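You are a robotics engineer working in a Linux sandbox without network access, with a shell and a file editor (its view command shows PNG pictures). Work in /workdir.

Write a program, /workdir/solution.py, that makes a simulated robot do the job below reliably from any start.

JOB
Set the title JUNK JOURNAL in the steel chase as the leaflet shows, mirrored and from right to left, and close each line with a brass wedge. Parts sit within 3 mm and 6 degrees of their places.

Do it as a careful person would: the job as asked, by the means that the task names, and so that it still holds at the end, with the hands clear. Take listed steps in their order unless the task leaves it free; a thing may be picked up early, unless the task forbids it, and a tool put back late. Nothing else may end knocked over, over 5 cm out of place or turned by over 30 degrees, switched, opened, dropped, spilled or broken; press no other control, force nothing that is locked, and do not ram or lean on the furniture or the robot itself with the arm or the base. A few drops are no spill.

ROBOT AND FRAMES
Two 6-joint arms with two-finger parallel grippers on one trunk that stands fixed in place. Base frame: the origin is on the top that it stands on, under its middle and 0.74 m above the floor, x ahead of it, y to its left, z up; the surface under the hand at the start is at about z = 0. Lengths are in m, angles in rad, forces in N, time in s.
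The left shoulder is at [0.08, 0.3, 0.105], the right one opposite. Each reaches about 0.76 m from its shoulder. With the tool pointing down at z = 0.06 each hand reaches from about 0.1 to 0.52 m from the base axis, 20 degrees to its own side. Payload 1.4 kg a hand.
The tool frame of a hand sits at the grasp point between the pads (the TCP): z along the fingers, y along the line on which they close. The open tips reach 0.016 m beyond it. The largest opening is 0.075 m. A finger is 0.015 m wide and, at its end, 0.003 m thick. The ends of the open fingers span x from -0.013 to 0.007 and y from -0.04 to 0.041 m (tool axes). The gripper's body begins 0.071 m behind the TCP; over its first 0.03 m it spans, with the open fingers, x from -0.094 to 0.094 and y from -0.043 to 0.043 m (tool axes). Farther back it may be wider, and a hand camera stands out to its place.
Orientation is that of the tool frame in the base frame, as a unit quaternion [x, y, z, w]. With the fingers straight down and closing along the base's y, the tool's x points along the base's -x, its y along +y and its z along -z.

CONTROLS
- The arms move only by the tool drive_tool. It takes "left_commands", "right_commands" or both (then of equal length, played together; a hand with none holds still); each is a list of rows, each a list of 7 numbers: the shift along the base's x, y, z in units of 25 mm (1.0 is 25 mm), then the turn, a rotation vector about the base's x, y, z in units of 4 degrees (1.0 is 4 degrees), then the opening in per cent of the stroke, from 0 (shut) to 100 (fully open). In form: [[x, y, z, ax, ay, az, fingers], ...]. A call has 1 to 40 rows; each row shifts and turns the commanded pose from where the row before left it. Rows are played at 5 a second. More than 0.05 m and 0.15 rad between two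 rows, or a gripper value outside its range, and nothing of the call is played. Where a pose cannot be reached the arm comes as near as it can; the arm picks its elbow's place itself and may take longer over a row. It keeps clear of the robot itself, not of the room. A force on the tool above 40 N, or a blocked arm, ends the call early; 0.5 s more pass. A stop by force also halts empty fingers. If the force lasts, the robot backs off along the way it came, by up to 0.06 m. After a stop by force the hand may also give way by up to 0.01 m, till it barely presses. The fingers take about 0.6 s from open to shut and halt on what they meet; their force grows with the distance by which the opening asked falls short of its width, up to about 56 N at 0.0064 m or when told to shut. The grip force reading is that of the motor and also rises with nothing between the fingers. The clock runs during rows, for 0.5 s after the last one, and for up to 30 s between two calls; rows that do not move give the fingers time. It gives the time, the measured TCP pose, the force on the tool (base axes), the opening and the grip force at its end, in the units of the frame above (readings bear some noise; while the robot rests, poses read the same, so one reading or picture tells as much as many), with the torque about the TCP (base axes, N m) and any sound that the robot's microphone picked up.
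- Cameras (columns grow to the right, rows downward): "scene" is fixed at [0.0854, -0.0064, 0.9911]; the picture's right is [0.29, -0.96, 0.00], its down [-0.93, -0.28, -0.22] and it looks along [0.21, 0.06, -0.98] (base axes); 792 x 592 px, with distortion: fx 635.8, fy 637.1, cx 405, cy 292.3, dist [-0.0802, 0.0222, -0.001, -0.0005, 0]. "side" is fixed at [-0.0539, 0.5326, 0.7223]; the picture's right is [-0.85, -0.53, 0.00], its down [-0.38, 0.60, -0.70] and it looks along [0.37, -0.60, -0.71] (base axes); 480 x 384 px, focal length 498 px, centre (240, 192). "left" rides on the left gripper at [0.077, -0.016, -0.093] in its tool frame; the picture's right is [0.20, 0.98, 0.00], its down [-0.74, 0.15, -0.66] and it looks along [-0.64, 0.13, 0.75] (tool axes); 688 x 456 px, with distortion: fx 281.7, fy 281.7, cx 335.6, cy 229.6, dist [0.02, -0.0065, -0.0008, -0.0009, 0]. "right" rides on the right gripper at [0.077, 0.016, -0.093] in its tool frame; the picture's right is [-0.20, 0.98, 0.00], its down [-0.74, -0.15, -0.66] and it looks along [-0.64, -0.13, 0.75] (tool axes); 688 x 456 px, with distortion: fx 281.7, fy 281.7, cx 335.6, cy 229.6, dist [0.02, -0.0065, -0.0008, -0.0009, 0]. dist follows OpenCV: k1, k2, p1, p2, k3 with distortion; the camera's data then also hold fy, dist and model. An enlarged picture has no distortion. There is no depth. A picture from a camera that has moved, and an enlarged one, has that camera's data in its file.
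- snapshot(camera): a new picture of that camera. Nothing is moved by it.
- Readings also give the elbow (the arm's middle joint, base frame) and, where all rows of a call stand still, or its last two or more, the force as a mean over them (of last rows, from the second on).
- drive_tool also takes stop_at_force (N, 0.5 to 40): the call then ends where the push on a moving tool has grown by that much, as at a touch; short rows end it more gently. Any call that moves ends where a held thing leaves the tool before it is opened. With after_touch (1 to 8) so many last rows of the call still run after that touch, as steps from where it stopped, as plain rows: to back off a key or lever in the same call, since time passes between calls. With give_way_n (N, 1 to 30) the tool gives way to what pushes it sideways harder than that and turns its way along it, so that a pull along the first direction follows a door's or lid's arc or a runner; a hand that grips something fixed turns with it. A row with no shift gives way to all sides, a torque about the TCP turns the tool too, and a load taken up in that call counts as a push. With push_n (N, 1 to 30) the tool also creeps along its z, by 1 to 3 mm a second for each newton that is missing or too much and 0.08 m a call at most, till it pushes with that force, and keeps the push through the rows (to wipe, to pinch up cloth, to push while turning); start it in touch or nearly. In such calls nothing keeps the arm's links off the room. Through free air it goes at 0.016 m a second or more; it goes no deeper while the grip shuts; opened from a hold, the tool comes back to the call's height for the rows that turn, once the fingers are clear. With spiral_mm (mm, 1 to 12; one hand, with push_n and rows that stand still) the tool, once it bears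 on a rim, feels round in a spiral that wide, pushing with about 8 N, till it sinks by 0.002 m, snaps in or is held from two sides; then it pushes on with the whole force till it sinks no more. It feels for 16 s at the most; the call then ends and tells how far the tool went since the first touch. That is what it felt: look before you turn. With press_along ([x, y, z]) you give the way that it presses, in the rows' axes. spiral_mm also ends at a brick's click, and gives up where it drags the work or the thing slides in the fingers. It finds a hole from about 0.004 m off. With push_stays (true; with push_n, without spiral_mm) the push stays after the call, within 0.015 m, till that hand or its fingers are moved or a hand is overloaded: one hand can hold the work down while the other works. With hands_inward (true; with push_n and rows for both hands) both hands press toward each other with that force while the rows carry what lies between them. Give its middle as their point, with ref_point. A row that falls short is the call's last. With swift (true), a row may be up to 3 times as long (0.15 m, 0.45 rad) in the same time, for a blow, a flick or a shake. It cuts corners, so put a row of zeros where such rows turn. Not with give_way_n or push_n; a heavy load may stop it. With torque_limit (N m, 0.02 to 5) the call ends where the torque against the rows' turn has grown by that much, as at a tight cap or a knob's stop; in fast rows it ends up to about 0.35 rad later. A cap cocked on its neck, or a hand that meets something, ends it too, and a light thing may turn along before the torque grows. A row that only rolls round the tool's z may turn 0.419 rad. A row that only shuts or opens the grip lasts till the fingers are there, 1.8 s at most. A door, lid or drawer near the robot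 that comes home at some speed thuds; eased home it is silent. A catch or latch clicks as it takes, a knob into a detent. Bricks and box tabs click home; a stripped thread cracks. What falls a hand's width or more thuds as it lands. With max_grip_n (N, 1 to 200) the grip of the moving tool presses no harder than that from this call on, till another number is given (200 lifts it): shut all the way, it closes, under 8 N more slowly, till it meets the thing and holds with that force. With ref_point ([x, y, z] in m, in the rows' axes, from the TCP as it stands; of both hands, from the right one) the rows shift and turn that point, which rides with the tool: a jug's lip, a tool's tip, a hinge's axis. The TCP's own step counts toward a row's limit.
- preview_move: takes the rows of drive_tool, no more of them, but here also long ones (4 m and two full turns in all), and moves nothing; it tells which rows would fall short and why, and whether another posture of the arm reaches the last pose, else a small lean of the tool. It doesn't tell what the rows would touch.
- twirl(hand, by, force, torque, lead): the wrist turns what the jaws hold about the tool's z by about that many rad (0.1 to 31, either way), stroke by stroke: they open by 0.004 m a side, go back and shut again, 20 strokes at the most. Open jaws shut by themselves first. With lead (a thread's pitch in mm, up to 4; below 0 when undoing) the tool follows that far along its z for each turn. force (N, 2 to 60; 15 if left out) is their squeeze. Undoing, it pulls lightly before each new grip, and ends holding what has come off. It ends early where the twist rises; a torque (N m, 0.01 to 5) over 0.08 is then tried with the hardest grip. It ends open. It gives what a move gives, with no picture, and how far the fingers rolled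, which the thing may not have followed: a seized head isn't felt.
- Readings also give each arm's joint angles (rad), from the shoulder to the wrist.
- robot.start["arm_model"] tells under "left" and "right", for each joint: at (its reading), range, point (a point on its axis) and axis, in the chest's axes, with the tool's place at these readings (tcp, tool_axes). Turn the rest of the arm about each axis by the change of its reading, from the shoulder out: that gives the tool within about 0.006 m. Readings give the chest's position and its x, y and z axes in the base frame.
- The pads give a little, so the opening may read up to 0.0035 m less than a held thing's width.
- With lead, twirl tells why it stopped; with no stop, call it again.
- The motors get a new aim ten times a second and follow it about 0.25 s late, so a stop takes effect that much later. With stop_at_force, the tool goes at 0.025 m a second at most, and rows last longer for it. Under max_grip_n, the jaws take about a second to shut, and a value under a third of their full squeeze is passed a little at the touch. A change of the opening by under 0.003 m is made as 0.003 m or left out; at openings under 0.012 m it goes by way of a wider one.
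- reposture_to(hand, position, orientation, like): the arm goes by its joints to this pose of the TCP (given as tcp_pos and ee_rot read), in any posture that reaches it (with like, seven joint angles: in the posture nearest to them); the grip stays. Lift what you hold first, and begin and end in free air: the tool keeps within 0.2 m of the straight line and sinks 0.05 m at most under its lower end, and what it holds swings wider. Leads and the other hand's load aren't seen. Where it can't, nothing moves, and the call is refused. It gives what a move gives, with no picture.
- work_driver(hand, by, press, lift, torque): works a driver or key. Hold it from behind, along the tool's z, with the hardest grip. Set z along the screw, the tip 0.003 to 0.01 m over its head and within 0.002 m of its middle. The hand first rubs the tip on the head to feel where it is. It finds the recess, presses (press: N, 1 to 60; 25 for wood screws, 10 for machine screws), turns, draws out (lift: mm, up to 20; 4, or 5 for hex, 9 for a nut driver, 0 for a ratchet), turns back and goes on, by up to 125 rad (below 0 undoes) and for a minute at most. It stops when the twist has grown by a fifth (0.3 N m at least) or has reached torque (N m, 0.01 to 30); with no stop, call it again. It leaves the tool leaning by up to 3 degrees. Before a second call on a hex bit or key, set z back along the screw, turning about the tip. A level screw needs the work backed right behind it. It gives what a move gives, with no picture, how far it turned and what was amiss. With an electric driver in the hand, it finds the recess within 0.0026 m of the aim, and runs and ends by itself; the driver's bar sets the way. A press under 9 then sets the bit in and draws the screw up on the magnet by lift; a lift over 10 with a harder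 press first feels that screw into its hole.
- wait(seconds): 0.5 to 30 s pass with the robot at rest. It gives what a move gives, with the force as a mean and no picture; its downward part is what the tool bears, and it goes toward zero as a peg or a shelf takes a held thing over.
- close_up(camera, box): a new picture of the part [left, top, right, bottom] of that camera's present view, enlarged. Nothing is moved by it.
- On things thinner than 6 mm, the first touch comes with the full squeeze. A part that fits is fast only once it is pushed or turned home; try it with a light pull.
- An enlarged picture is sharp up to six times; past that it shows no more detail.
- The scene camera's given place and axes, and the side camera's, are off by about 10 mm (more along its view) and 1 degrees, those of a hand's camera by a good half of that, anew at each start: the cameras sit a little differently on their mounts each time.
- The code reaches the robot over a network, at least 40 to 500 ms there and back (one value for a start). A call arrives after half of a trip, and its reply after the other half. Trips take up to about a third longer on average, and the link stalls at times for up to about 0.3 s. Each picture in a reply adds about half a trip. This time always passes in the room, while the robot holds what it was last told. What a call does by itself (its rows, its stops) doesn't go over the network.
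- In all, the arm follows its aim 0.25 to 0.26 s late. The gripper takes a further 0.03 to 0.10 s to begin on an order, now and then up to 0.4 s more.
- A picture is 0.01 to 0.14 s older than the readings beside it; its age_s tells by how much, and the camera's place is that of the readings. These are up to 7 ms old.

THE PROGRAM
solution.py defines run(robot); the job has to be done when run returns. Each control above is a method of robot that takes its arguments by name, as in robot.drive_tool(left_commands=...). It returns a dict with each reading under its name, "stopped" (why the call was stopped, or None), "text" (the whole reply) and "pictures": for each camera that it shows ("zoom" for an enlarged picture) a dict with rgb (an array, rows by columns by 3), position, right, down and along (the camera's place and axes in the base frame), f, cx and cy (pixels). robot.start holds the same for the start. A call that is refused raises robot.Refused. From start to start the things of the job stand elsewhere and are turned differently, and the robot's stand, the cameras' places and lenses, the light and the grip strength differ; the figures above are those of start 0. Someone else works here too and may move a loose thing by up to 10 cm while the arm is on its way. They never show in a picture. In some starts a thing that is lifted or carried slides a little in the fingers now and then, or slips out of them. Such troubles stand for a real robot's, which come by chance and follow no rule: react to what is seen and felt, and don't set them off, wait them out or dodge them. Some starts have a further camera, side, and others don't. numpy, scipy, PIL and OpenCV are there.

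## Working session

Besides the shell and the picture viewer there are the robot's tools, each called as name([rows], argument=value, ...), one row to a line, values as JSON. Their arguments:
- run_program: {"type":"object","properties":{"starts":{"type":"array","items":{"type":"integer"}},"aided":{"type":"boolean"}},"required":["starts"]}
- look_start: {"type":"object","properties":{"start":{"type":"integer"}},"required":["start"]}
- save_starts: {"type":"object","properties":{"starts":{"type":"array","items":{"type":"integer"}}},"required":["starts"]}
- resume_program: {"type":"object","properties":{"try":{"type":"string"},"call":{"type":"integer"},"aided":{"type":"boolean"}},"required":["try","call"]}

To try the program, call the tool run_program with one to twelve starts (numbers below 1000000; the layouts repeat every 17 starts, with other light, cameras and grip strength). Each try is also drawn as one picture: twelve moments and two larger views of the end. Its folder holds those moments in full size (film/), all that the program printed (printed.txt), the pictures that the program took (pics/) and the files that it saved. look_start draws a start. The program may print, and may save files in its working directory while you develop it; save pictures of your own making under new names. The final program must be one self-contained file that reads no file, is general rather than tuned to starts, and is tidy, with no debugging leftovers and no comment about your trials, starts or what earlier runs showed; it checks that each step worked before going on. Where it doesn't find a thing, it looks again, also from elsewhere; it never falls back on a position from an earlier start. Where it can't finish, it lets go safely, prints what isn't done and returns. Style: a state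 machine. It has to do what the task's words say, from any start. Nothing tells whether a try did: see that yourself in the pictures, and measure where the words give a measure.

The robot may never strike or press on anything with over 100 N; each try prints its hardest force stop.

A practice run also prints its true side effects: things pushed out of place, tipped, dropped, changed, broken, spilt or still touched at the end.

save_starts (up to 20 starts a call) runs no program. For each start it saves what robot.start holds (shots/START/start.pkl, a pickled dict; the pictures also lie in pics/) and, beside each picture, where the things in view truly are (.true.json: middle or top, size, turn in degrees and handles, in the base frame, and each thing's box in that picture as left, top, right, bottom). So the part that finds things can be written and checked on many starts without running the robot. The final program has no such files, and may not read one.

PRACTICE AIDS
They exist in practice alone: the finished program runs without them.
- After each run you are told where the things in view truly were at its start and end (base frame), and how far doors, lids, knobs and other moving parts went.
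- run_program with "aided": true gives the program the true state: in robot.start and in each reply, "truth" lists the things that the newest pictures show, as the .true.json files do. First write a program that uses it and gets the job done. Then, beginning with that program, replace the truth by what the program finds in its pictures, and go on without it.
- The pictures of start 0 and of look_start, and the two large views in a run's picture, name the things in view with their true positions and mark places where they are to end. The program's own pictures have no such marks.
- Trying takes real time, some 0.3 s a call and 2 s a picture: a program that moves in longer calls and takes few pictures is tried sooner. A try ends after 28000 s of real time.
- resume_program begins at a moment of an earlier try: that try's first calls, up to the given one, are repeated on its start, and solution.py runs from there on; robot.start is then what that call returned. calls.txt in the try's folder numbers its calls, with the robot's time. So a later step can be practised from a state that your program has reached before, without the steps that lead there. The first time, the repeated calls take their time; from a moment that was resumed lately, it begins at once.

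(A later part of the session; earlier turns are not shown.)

View /workdir/pics/survey0.png

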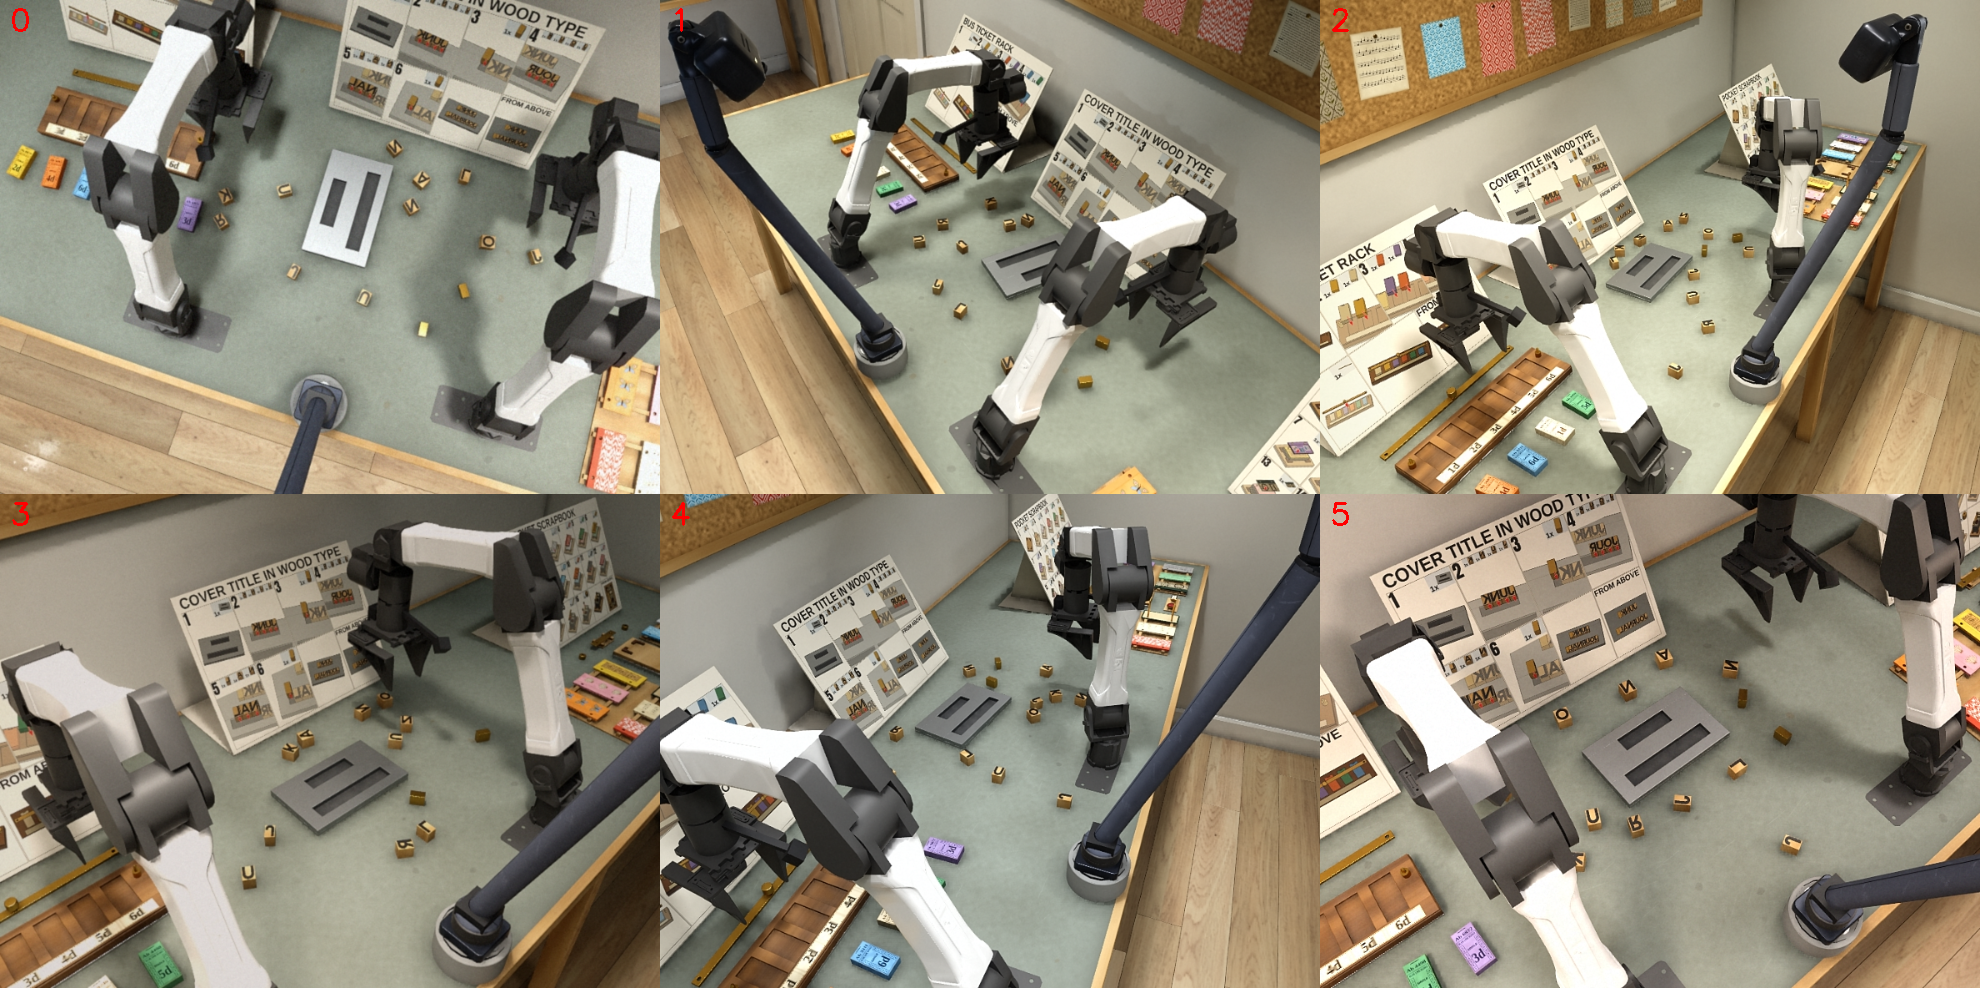

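View /workdir/pics/survey1.png

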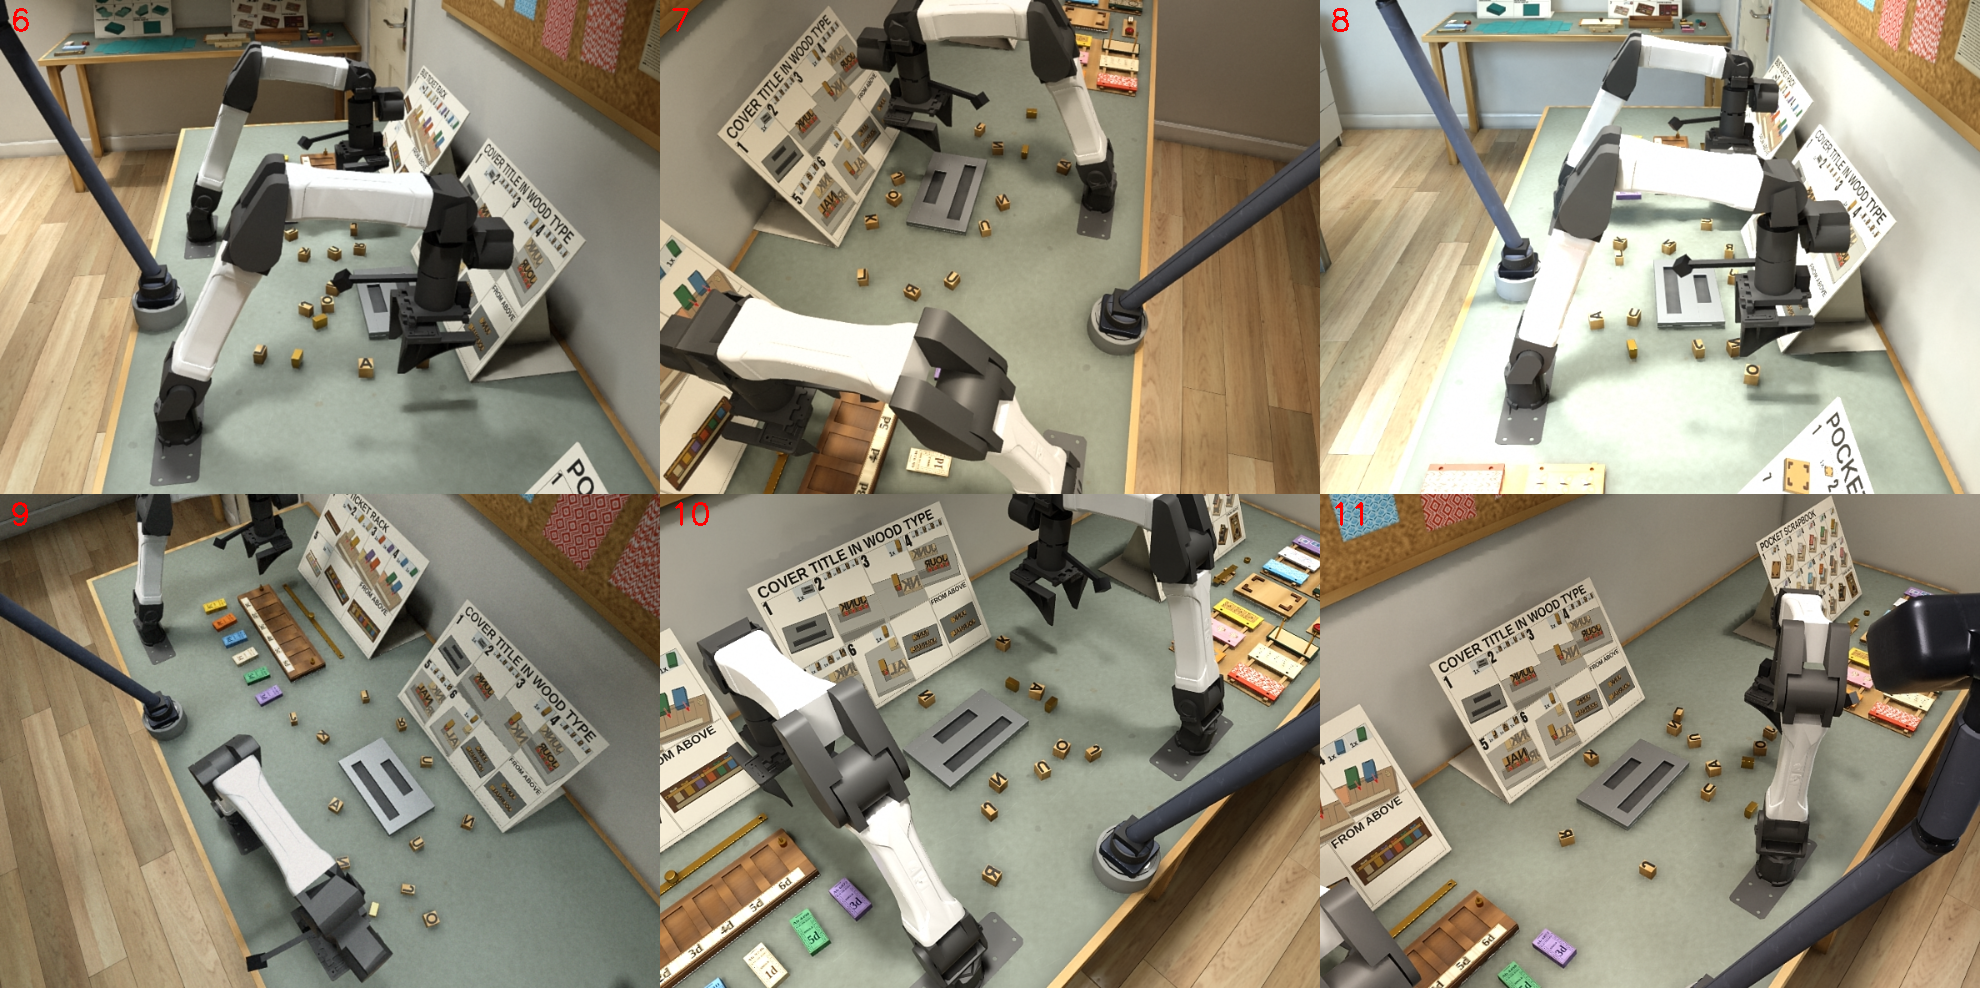

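View /workdir/pics/survey2.png

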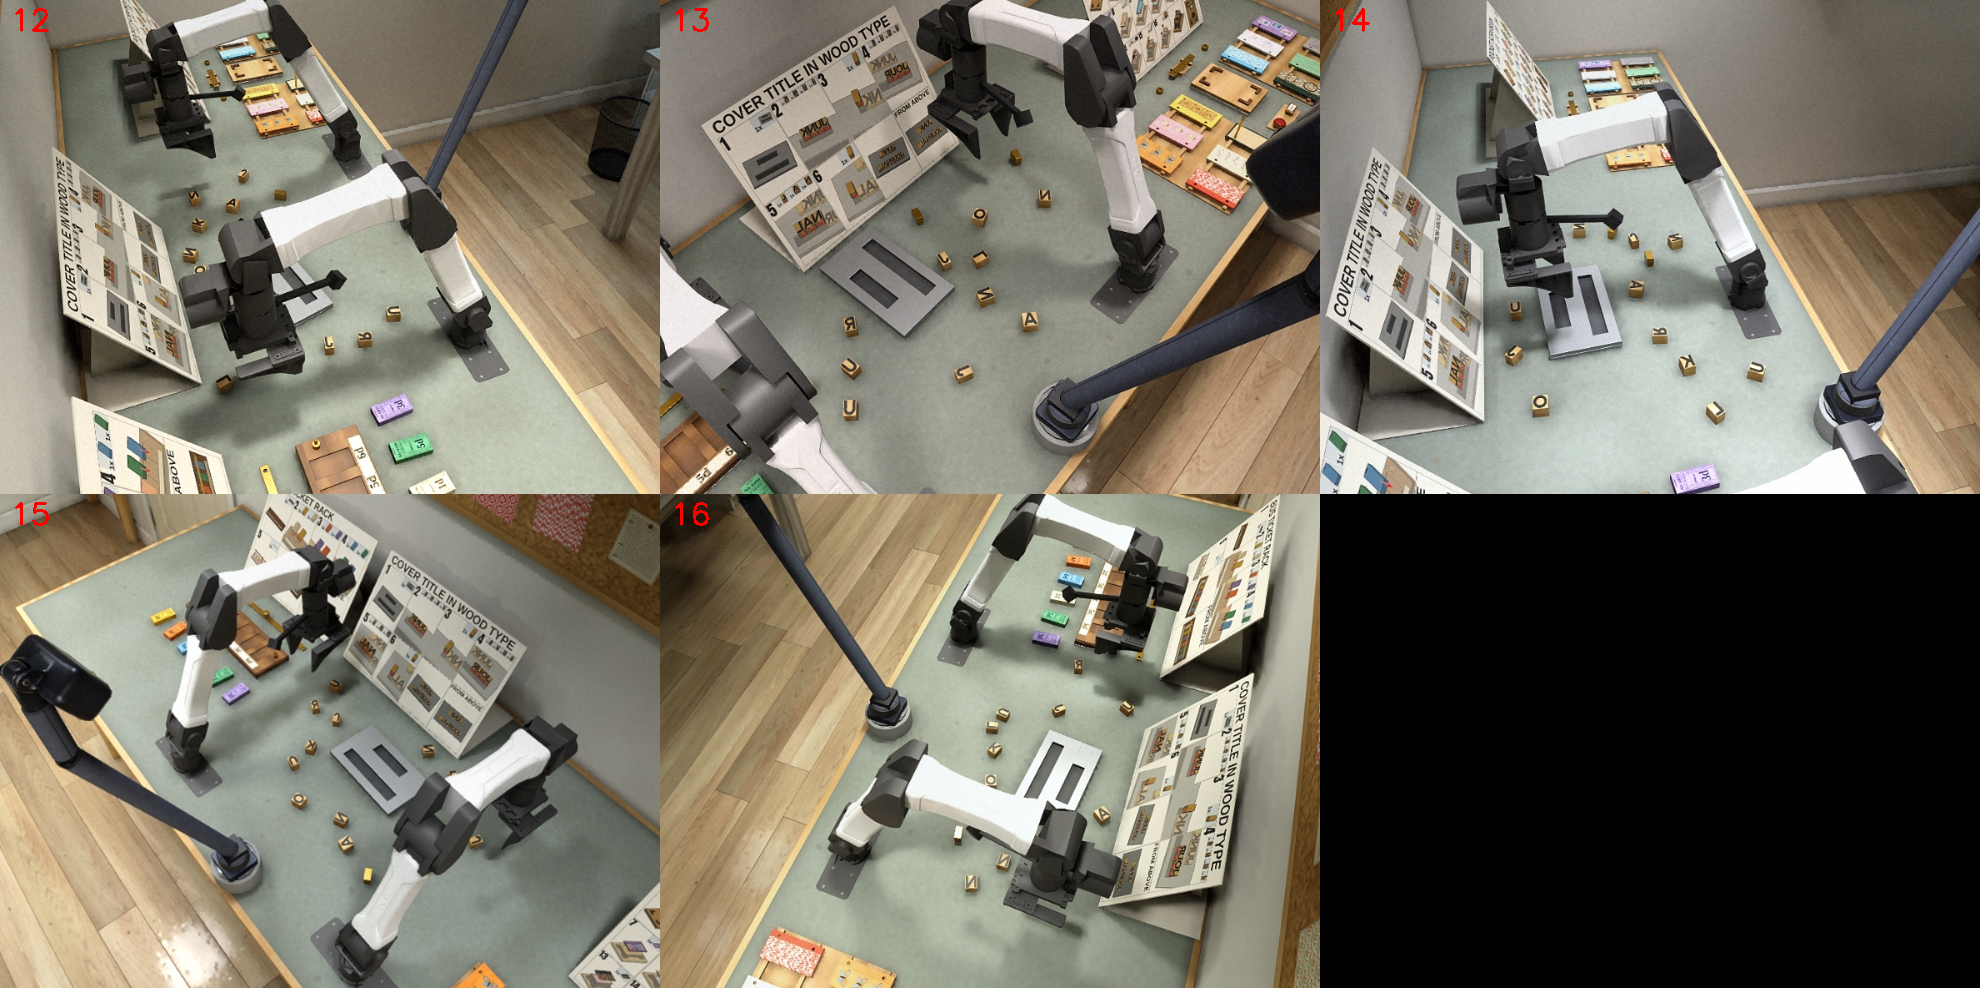

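```bash
cd /workdir; cat > layout.py <<'E'
import pickle, json, numpy as np, cv2, glob
def things(s):
    out={}
    for f in glob.glob(f'shots/{s}/pics/*.true.json'):
        for x in json.load(open(f))['things']:
            out[(x['name'],tuple(x['centre']))]=x
    return list(out.values())
if __name__=='__main__':
  ims=[]
  for s in range(17):
    im=np.full((340,660,3),255,np.uint8)
    P=lambda x,y:(int(280-y*450),int(320-x*450))
    for y in (.3,-.3): cv2.circle(im,P(.06,y),15,(0,0,0),2)
    cv2.circle(im,P(0,0),20,(0,0,0),1)
    T=things(s)
    n=0
    for x in T:
        c=np.array(x['centre'][:2]);a=np.radians(x['yaw']);R=np.array([[np.cos(a),-np.sin(a)],[np.sin(a),np.cos(a)]])
        q=[c+R@(np.array(x['size'][:2])*k/2) for k in [(1,1),(1,-1),(-1,-1),(-1,1)]]
        cv2.polylines(im,[np.array([P(*v) for v in q])],True,(0,0,0))
        if 'letter' in x['name'] or 'wedge' in x['name']:
            n+=1
            cv2.putText(im,x['name'].split()[1][0].upper(),P(*(c+[0,-.015])),0,.45,(255,0,0),1)
        if x['tilt']: print(s,x)
    print(s,n,set(x['name'] for x in T if 'letter' not in x['name']))
    cv2.putText(im,str(s),(10,30),0,1,(0,0,255),2)
    cv2.rectangle(im,(0,0),(659,339),(0,0,0))
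    ims.append(im)
  ims.append(np.zeros_like(ims[0]))
  cv2.imwrite('pics/layouts.png',np.vstack([np.hstack(ims[r*3:r*3+3]) for r in range(6)]))
E
python3 layout.py
cat > solution.py <<'E'
import numpy as np
def run(robot):
    for box in ([395,0,565,130],[555,20,735,160],[390,50,550,170],[510,90,690,210],[340,170,500,330],[460,160,600,270],[490,320,590,410]):
        r=robot.close_up(camera='scene',box=box)
        print(r['text'], {k:(v.shape if k=='rgb' else v) for k,v in r['pictures']['zoom'].items()})
E
```

```text
0 13 {'purple ticket pack', 'green ticket pack', 'brass wedge', 'type chase'}
1 13 {'purple ticket pack', 'green ticket pack', 'brass wedge', 'type chase'}
2 13 {'ticket rack', 'brass wedge', 'type chase', 'keeper bar'}
3 13 {'ticket rack', 'green ticket pack', 'brass wedge', 'type chase'}
4 13 {'ticket rack', 'brass wedge', 'type chase', 'keeper bar'}
5 13 {'purple ticket pack', 'green ticket pack', 'brass wedge', 'type chase'}
6 13 {'purple ticket pack', 'green ticket pack', 'brass wedge', 'type chase'}
7 13 {'ticket rack', 'brass wedge', 'type chase', 'keeper bar'}
8 13 {'purple ticket pack', 'green ticket pack', 'brass wedge', 'type chase'}
9 13 {'orange ticket pack', 'brass wedge', 'type chase', 'ticket rack'}
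10 13 {'purple ticket pack', 'green ticket pack', 'brass wedge', 'type chase'}
11 13 {'ticket rack', 'brass wedge', 'type chase', 'keeper bar'}
12 13 {'purple ticket pack', 'green ticket pack', 'brass wedge', 'type chase'}
13 13 {'purple ticket pack', 'green ticket pack', 'brass wedge', 'type chase'}
14 13 {'ticket rack', 'brass wedge', 'type chase', 'keeper bar'}
15 13 {'purple ticket pack', 'green ticket pack', 'brass wedge', 'type chase'}
16 13 {'purple ticket pack', 'green ticket pack', 'brass wedge', 'type chase'}
```

run_program(starts=[0], aided=true)

```text
start 0: the program ran to its end; ended at 2 s after 7 calls; force stops 0; side effects: none; picture: runs/003_start0/film.png
truly, at the start (base frame, m): type chase middle [0.361, 0.056, 0.008], turned 1.0 degrees; letter j block middle [0.373, -0.313, 0.012], turned -57.0 degrees; letter u block middle [0.355, 0.183, 0.012], turned -147.0 degrees; letter n block middle [0.397, -0.059, 0.012], turned -43.0 degrees; letter k block middle [0.31, 0.289, 0.012], turned -47.0 degrees; brass wedge middle [0.179, -0.142, 0.011], turned 94.0 degrees; letter j block middle [0.21, 0.116, 0.012], turned 79.0 degrees; letter o block middle [0.373, -0.217, 0.012], turned 9.0 degrees; letter u block middle [0.203, -0.023, 0.012], turned 81.0 degrees; letter r block middle [0.261, 0.28, 0.012], turned 139.0 degrees; letter n block middle [0.503, 0.004, 0.012], turned 144.0 degrees; letter a block middle [0.455, -0.064, 0.012], turned 63.0 degrees; letter l block middle [0.488, -0.143, 0.012], turned 89.0 degrees; brass wedge middle [0.269, -0.196, 0.011], turned -58.0 degrees; purple ticket pack middle [0.257, 0.345, 0.007], turned -87.0 degrees; green ticket pack middle [0.257, 0.419, 0.007], turned -94.0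 degrees
truly, at the end (base frame, m): type chase middle [0.361, 0.056, 0.008], turned 1.0 degrees; letter j block middle [0.373, -0.313, 0.012], turned -57.0 degrees; letter u block middle [0.355, 0.183, 0.012], turned -147.0 degrees; letter n block middle [0.397, -0.059, 0.012], turned -43.0 degrees; letter k block middle [0.31, 0.289, 0.012], turned -47.0 degrees; brass wedge middle [0.179, -0.142, 0.011], turned 94.0 degrees; letter j block middle [0.21, 0.116, 0.012], turned 79.0 degrees; letter o block middle [0.373, -0.217, 0.012], turned 9.0 degrees; letter u block middle [0.203, -0.023, 0.012], turned 81.0 degrees; letter r block middle [0.261, 0.28, 0.012], turned 139.0 degrees; letter n block middle [0.503, 0.004, 0.012], turned 144.0 degrees; letter a block middle [0.455, -0.064, 0.012], turned 63.0 degrees; letter l block middle [0.488, -0.143, 0.012], turned 89.0 degrees; brass wedge middle [0.269, -0.196, 0.011], turned -58.0 degrees; purple ticket pack middle [0.257, 0.345, 0.007], turned -87.0 degrees; green ticket pack middle [0.257, 0.419, 0.007], turned -94.0 degrees
4.36 times; it has an f, cx and cy of its own {'position': array([ 0.0854, -0.0064,  0.9911]), 'right': array([ 0.2901, -0.957 ,  0.    ]), 'down': array([-0.934 , -0.2831, -0.2181]), 'along': array([ 0.2087,  0.0633, -0.9759]), 'f': 2770.2, 'cx': 61.9, 'cy': 1296.6, 'age_s': 0.048, 'rgb': (588, 792, 3)}
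3.98 times; it has an f, cx and cy of its own {'position': array([ 0.0854, -0.0064,  0.9911]), 'right': array([ 0.2901, -0.957 ,  0.    ]), 'down': array([-0.934 , -0.2831, -0.2181]), 'along': array([ 0.2087,  0.0633, -0.9759]), 'f': 2527.6, 'cx': -583.3, 'cy': 1116.1, 'age_s': 0.017, 'rgb': (588, 792, 3)}
4.78 times; it has an f, cx and cy of its own {'position': array([ 0.0854, -0.0064,  0.9911]), 'right': array([ 0.2901, -0.957 ,  0.    ]), 'down': array([-0.934 , -0.2831, -0.2181]), 'along': array([ 0.2087,  0.0633, -0.9759]), 'f': 3038.7, 'cx': 80.1, 'cy': 1172.3, 'age_s': 0.043, 'rgb': (588, 792, 3)}
4.25 times; it has an f, cx and cy of its own {'position': array([ 0.0854, -0.0064,  0.9911]), 'right': array([ 0.2901, -0.957 ,  0.    ]), 'down': array([-0.934 , -0.2831, -0.2181]), 'along': array([ 0.2087,  0.0633, -0.9759]), 'f': 2701.6, 'cx': -447.8, 'cy': 907.3, 'age_s': 0.026, 'rgb': (588, 792, 3)}
3.67 times; it has an f, cx and cy of its own {'position': array([ 0.0854, -0.0064,  0.9911]), 'right': array([ 0.2901, -0.957 ,  0.    ]), 'down': array([-0.934 , -0.2831, -0.2181]), 'along': array([ 0.2087,  0.0633, -0.9759]), 'f': 2330.3, 'cx': 340.4, 'cy': 449.2, 'age_s': 0.019, 'rgb': (588, 792, 3)}
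5.29 times; it has an f, cx and cy of its own {'position': array([ 0.0854, -0.0064,  0.9911]), 'right': array([ 0.2901, -0.957 ,  0.    ]), 'down': array([-0.934 , -0.2831, -0.2181]), 'along': array([ 0.2087,  0.0633, -0.9759]), 'f': 3362.3, 'cx': -271.1, 'cy': 705.4, 'age_s': 0.045, 'rgb': (588, 792, 3)}
6.45 times; it has an f, cx and cy of its own {'position': array([ 0.0854, -0.0064,  0.9911]), 'right': array([ 0.2901, -0.957 ,  0.    ]), 'down': array([-0.934 , -0.2831, -0.2181]), 'along': array([ 0.2087,  0.0633, -0.9759]), 'f': 4103.2, 'cx': -481.9, 'cy': -178.8, 'age_s': 0.038, 'rgb': (588, 792, 3)}
```

View /workdir/pics/layouts.png

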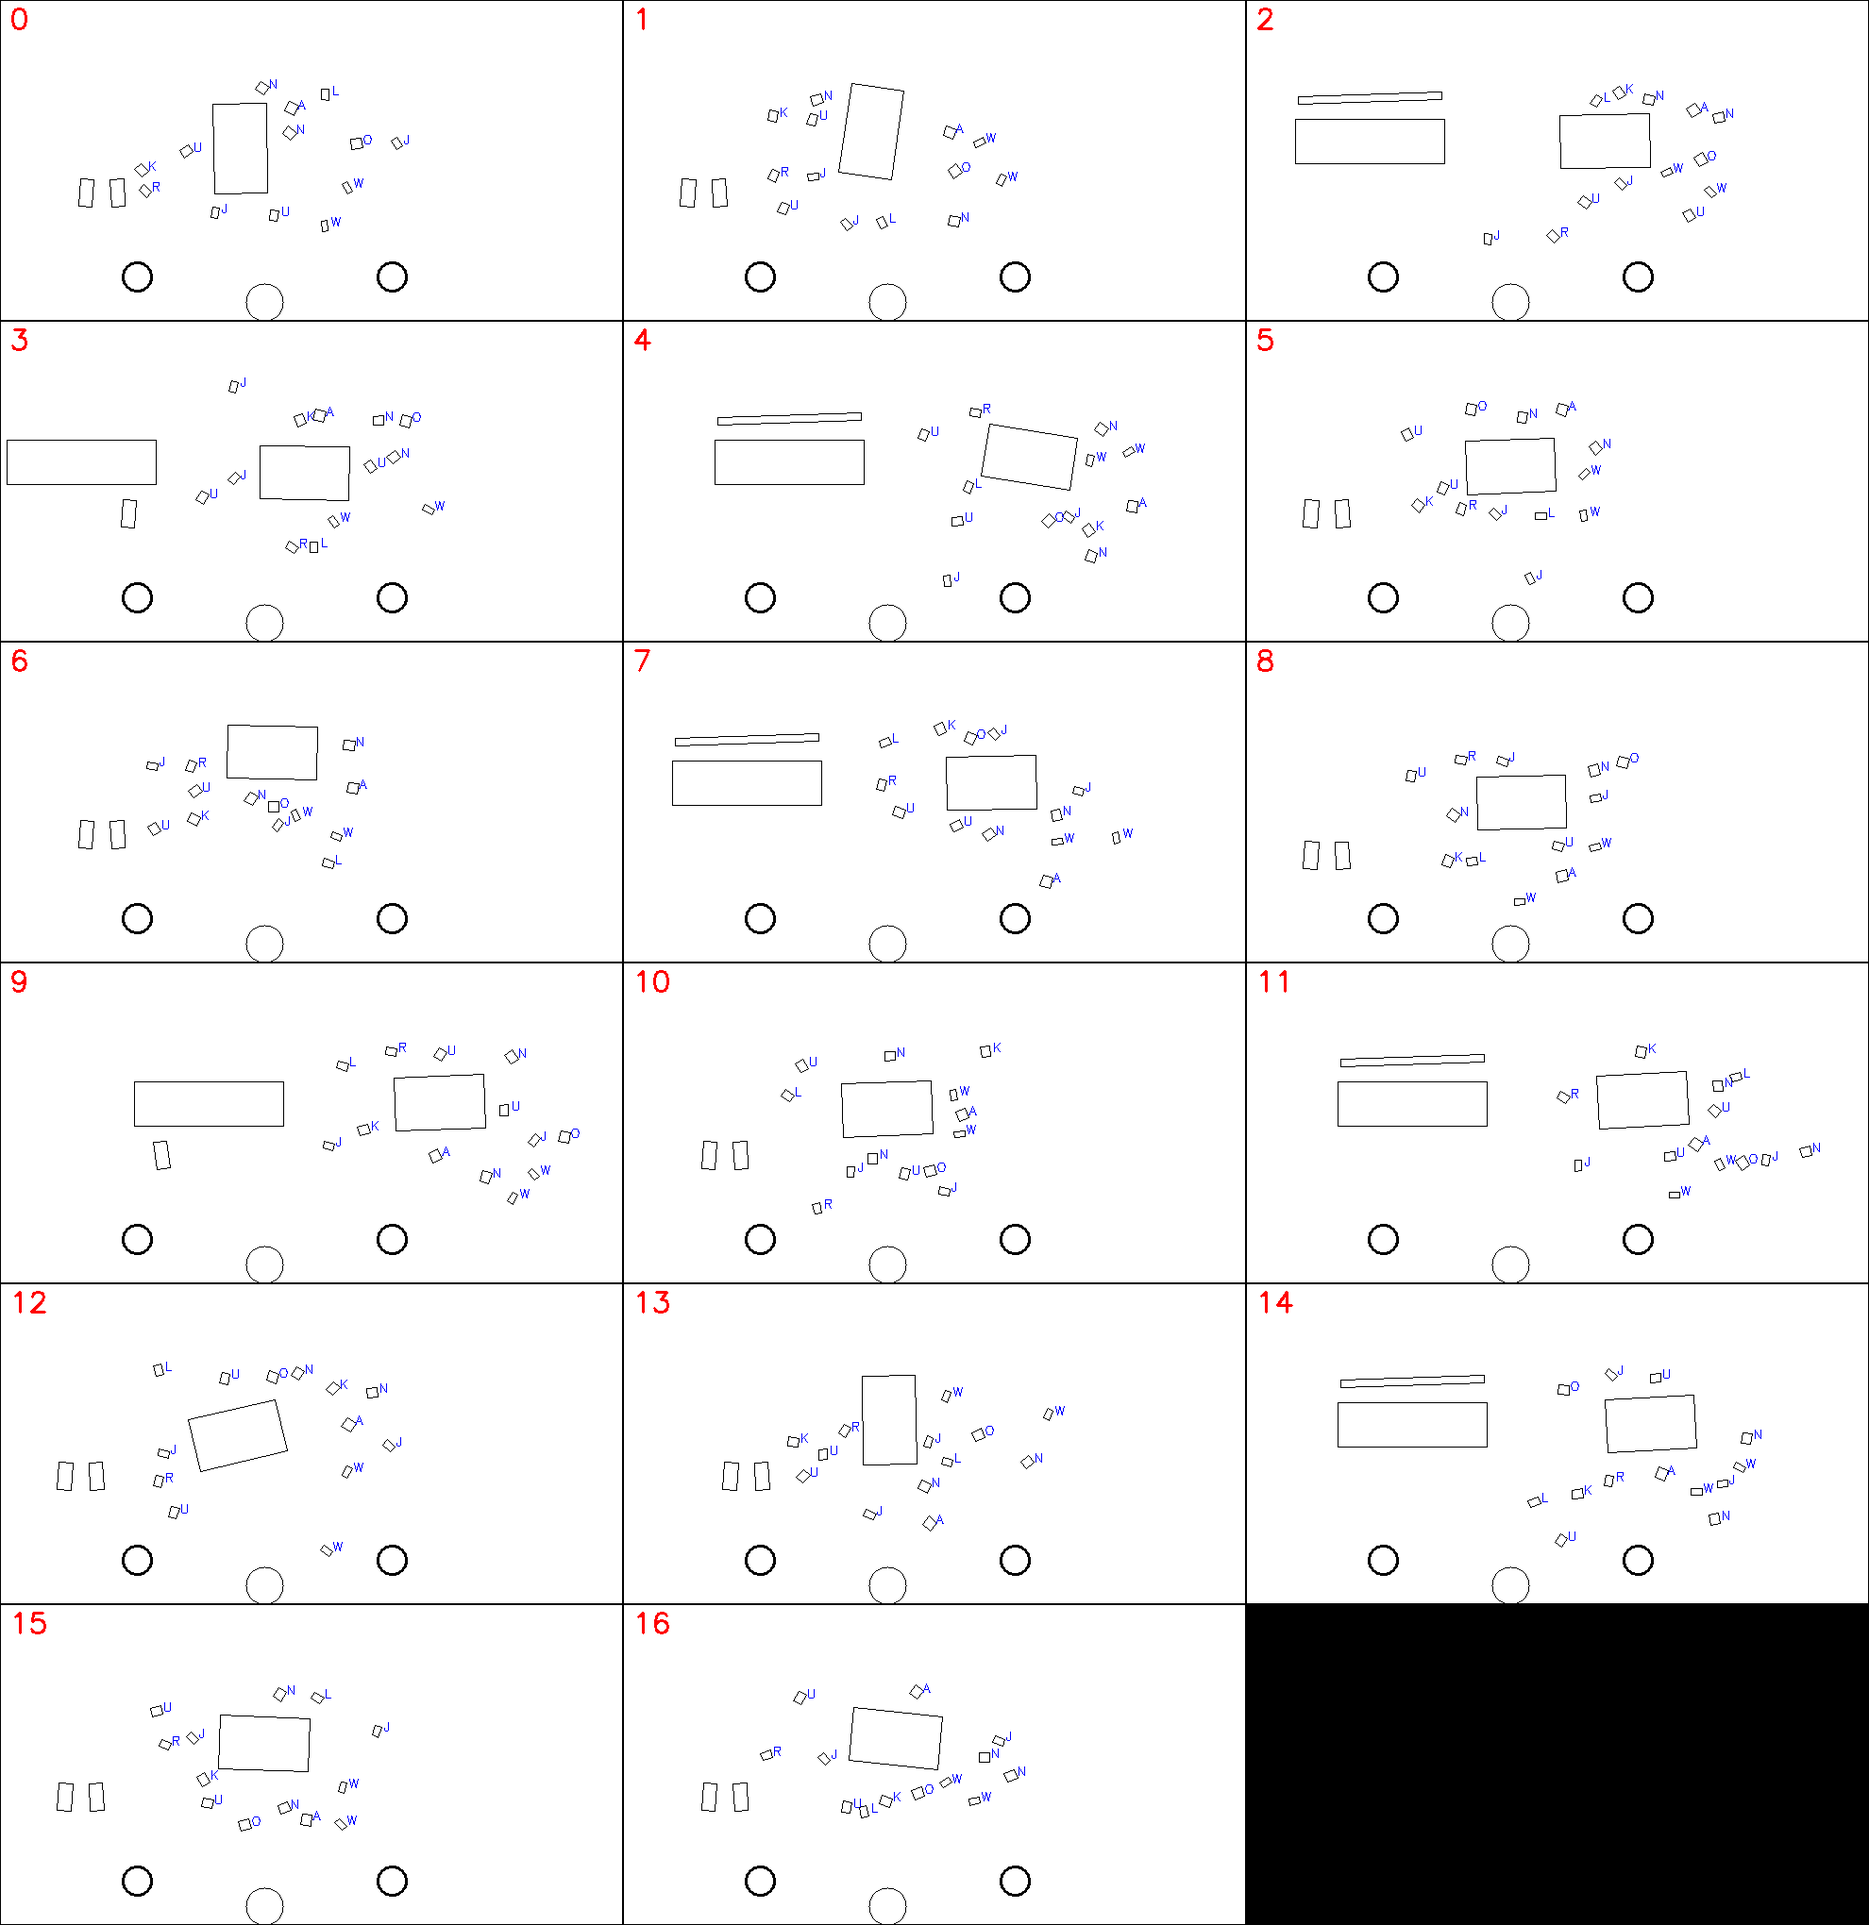

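```bash
cd /workdir; ls -R runs/003_start0; cat runs/003_start0/calls.txt; python3 -c "
import cv2,glob,numpy as np
f=sorted(glob.glob('runs/003_start0/pics/*zoom.png'))
I=[cv2.imread(x) for x in f]
cv2.imwrite('pics/leaf.png',np.vstack([np.hstack(I[0:2]),np.hstack(I[2:4])]))
cv2.imwrite('pics/parts.png',np.vstack([np.hstack(I[4:6]),np.hstack([I[6],I[6]*0])]))
"
```

```text
runs/003_start0:
calls.txt
film
film.png
pics
printed.txt
solution.py

runs/003_start0/film:
00_0s.png
01_0s.png
02_0s.png
03_0s.png
04_0s.png
05_0s.png
06_2s.png
07_2s.png
08_2s.png
09_2s.png
10_2s.png
11_2s.png

runs/003_start0/pics:
000_left.json
000_left.png
000_right.json
000_right.png
000_scene.json
000_scene.png
000_side.json
000_side.png
001_zoom.json
001_zoom.png
002_zoom.json
002_zoom.png
003_zoom.json
003_zoom.png
004_zoom.json
004_zoom.png
005_zoom.json
005_zoom.png
006_zoom.json
006_zoom.png
007_zoom.json
007_zoom.png
1 0.1 s close_up
2 0.4 s close_up
3 0.7 s close_up
4 0.9 s close_up
5 1.2 s close_up
6 1.4 s close_up
7 1.7 s close_up
```

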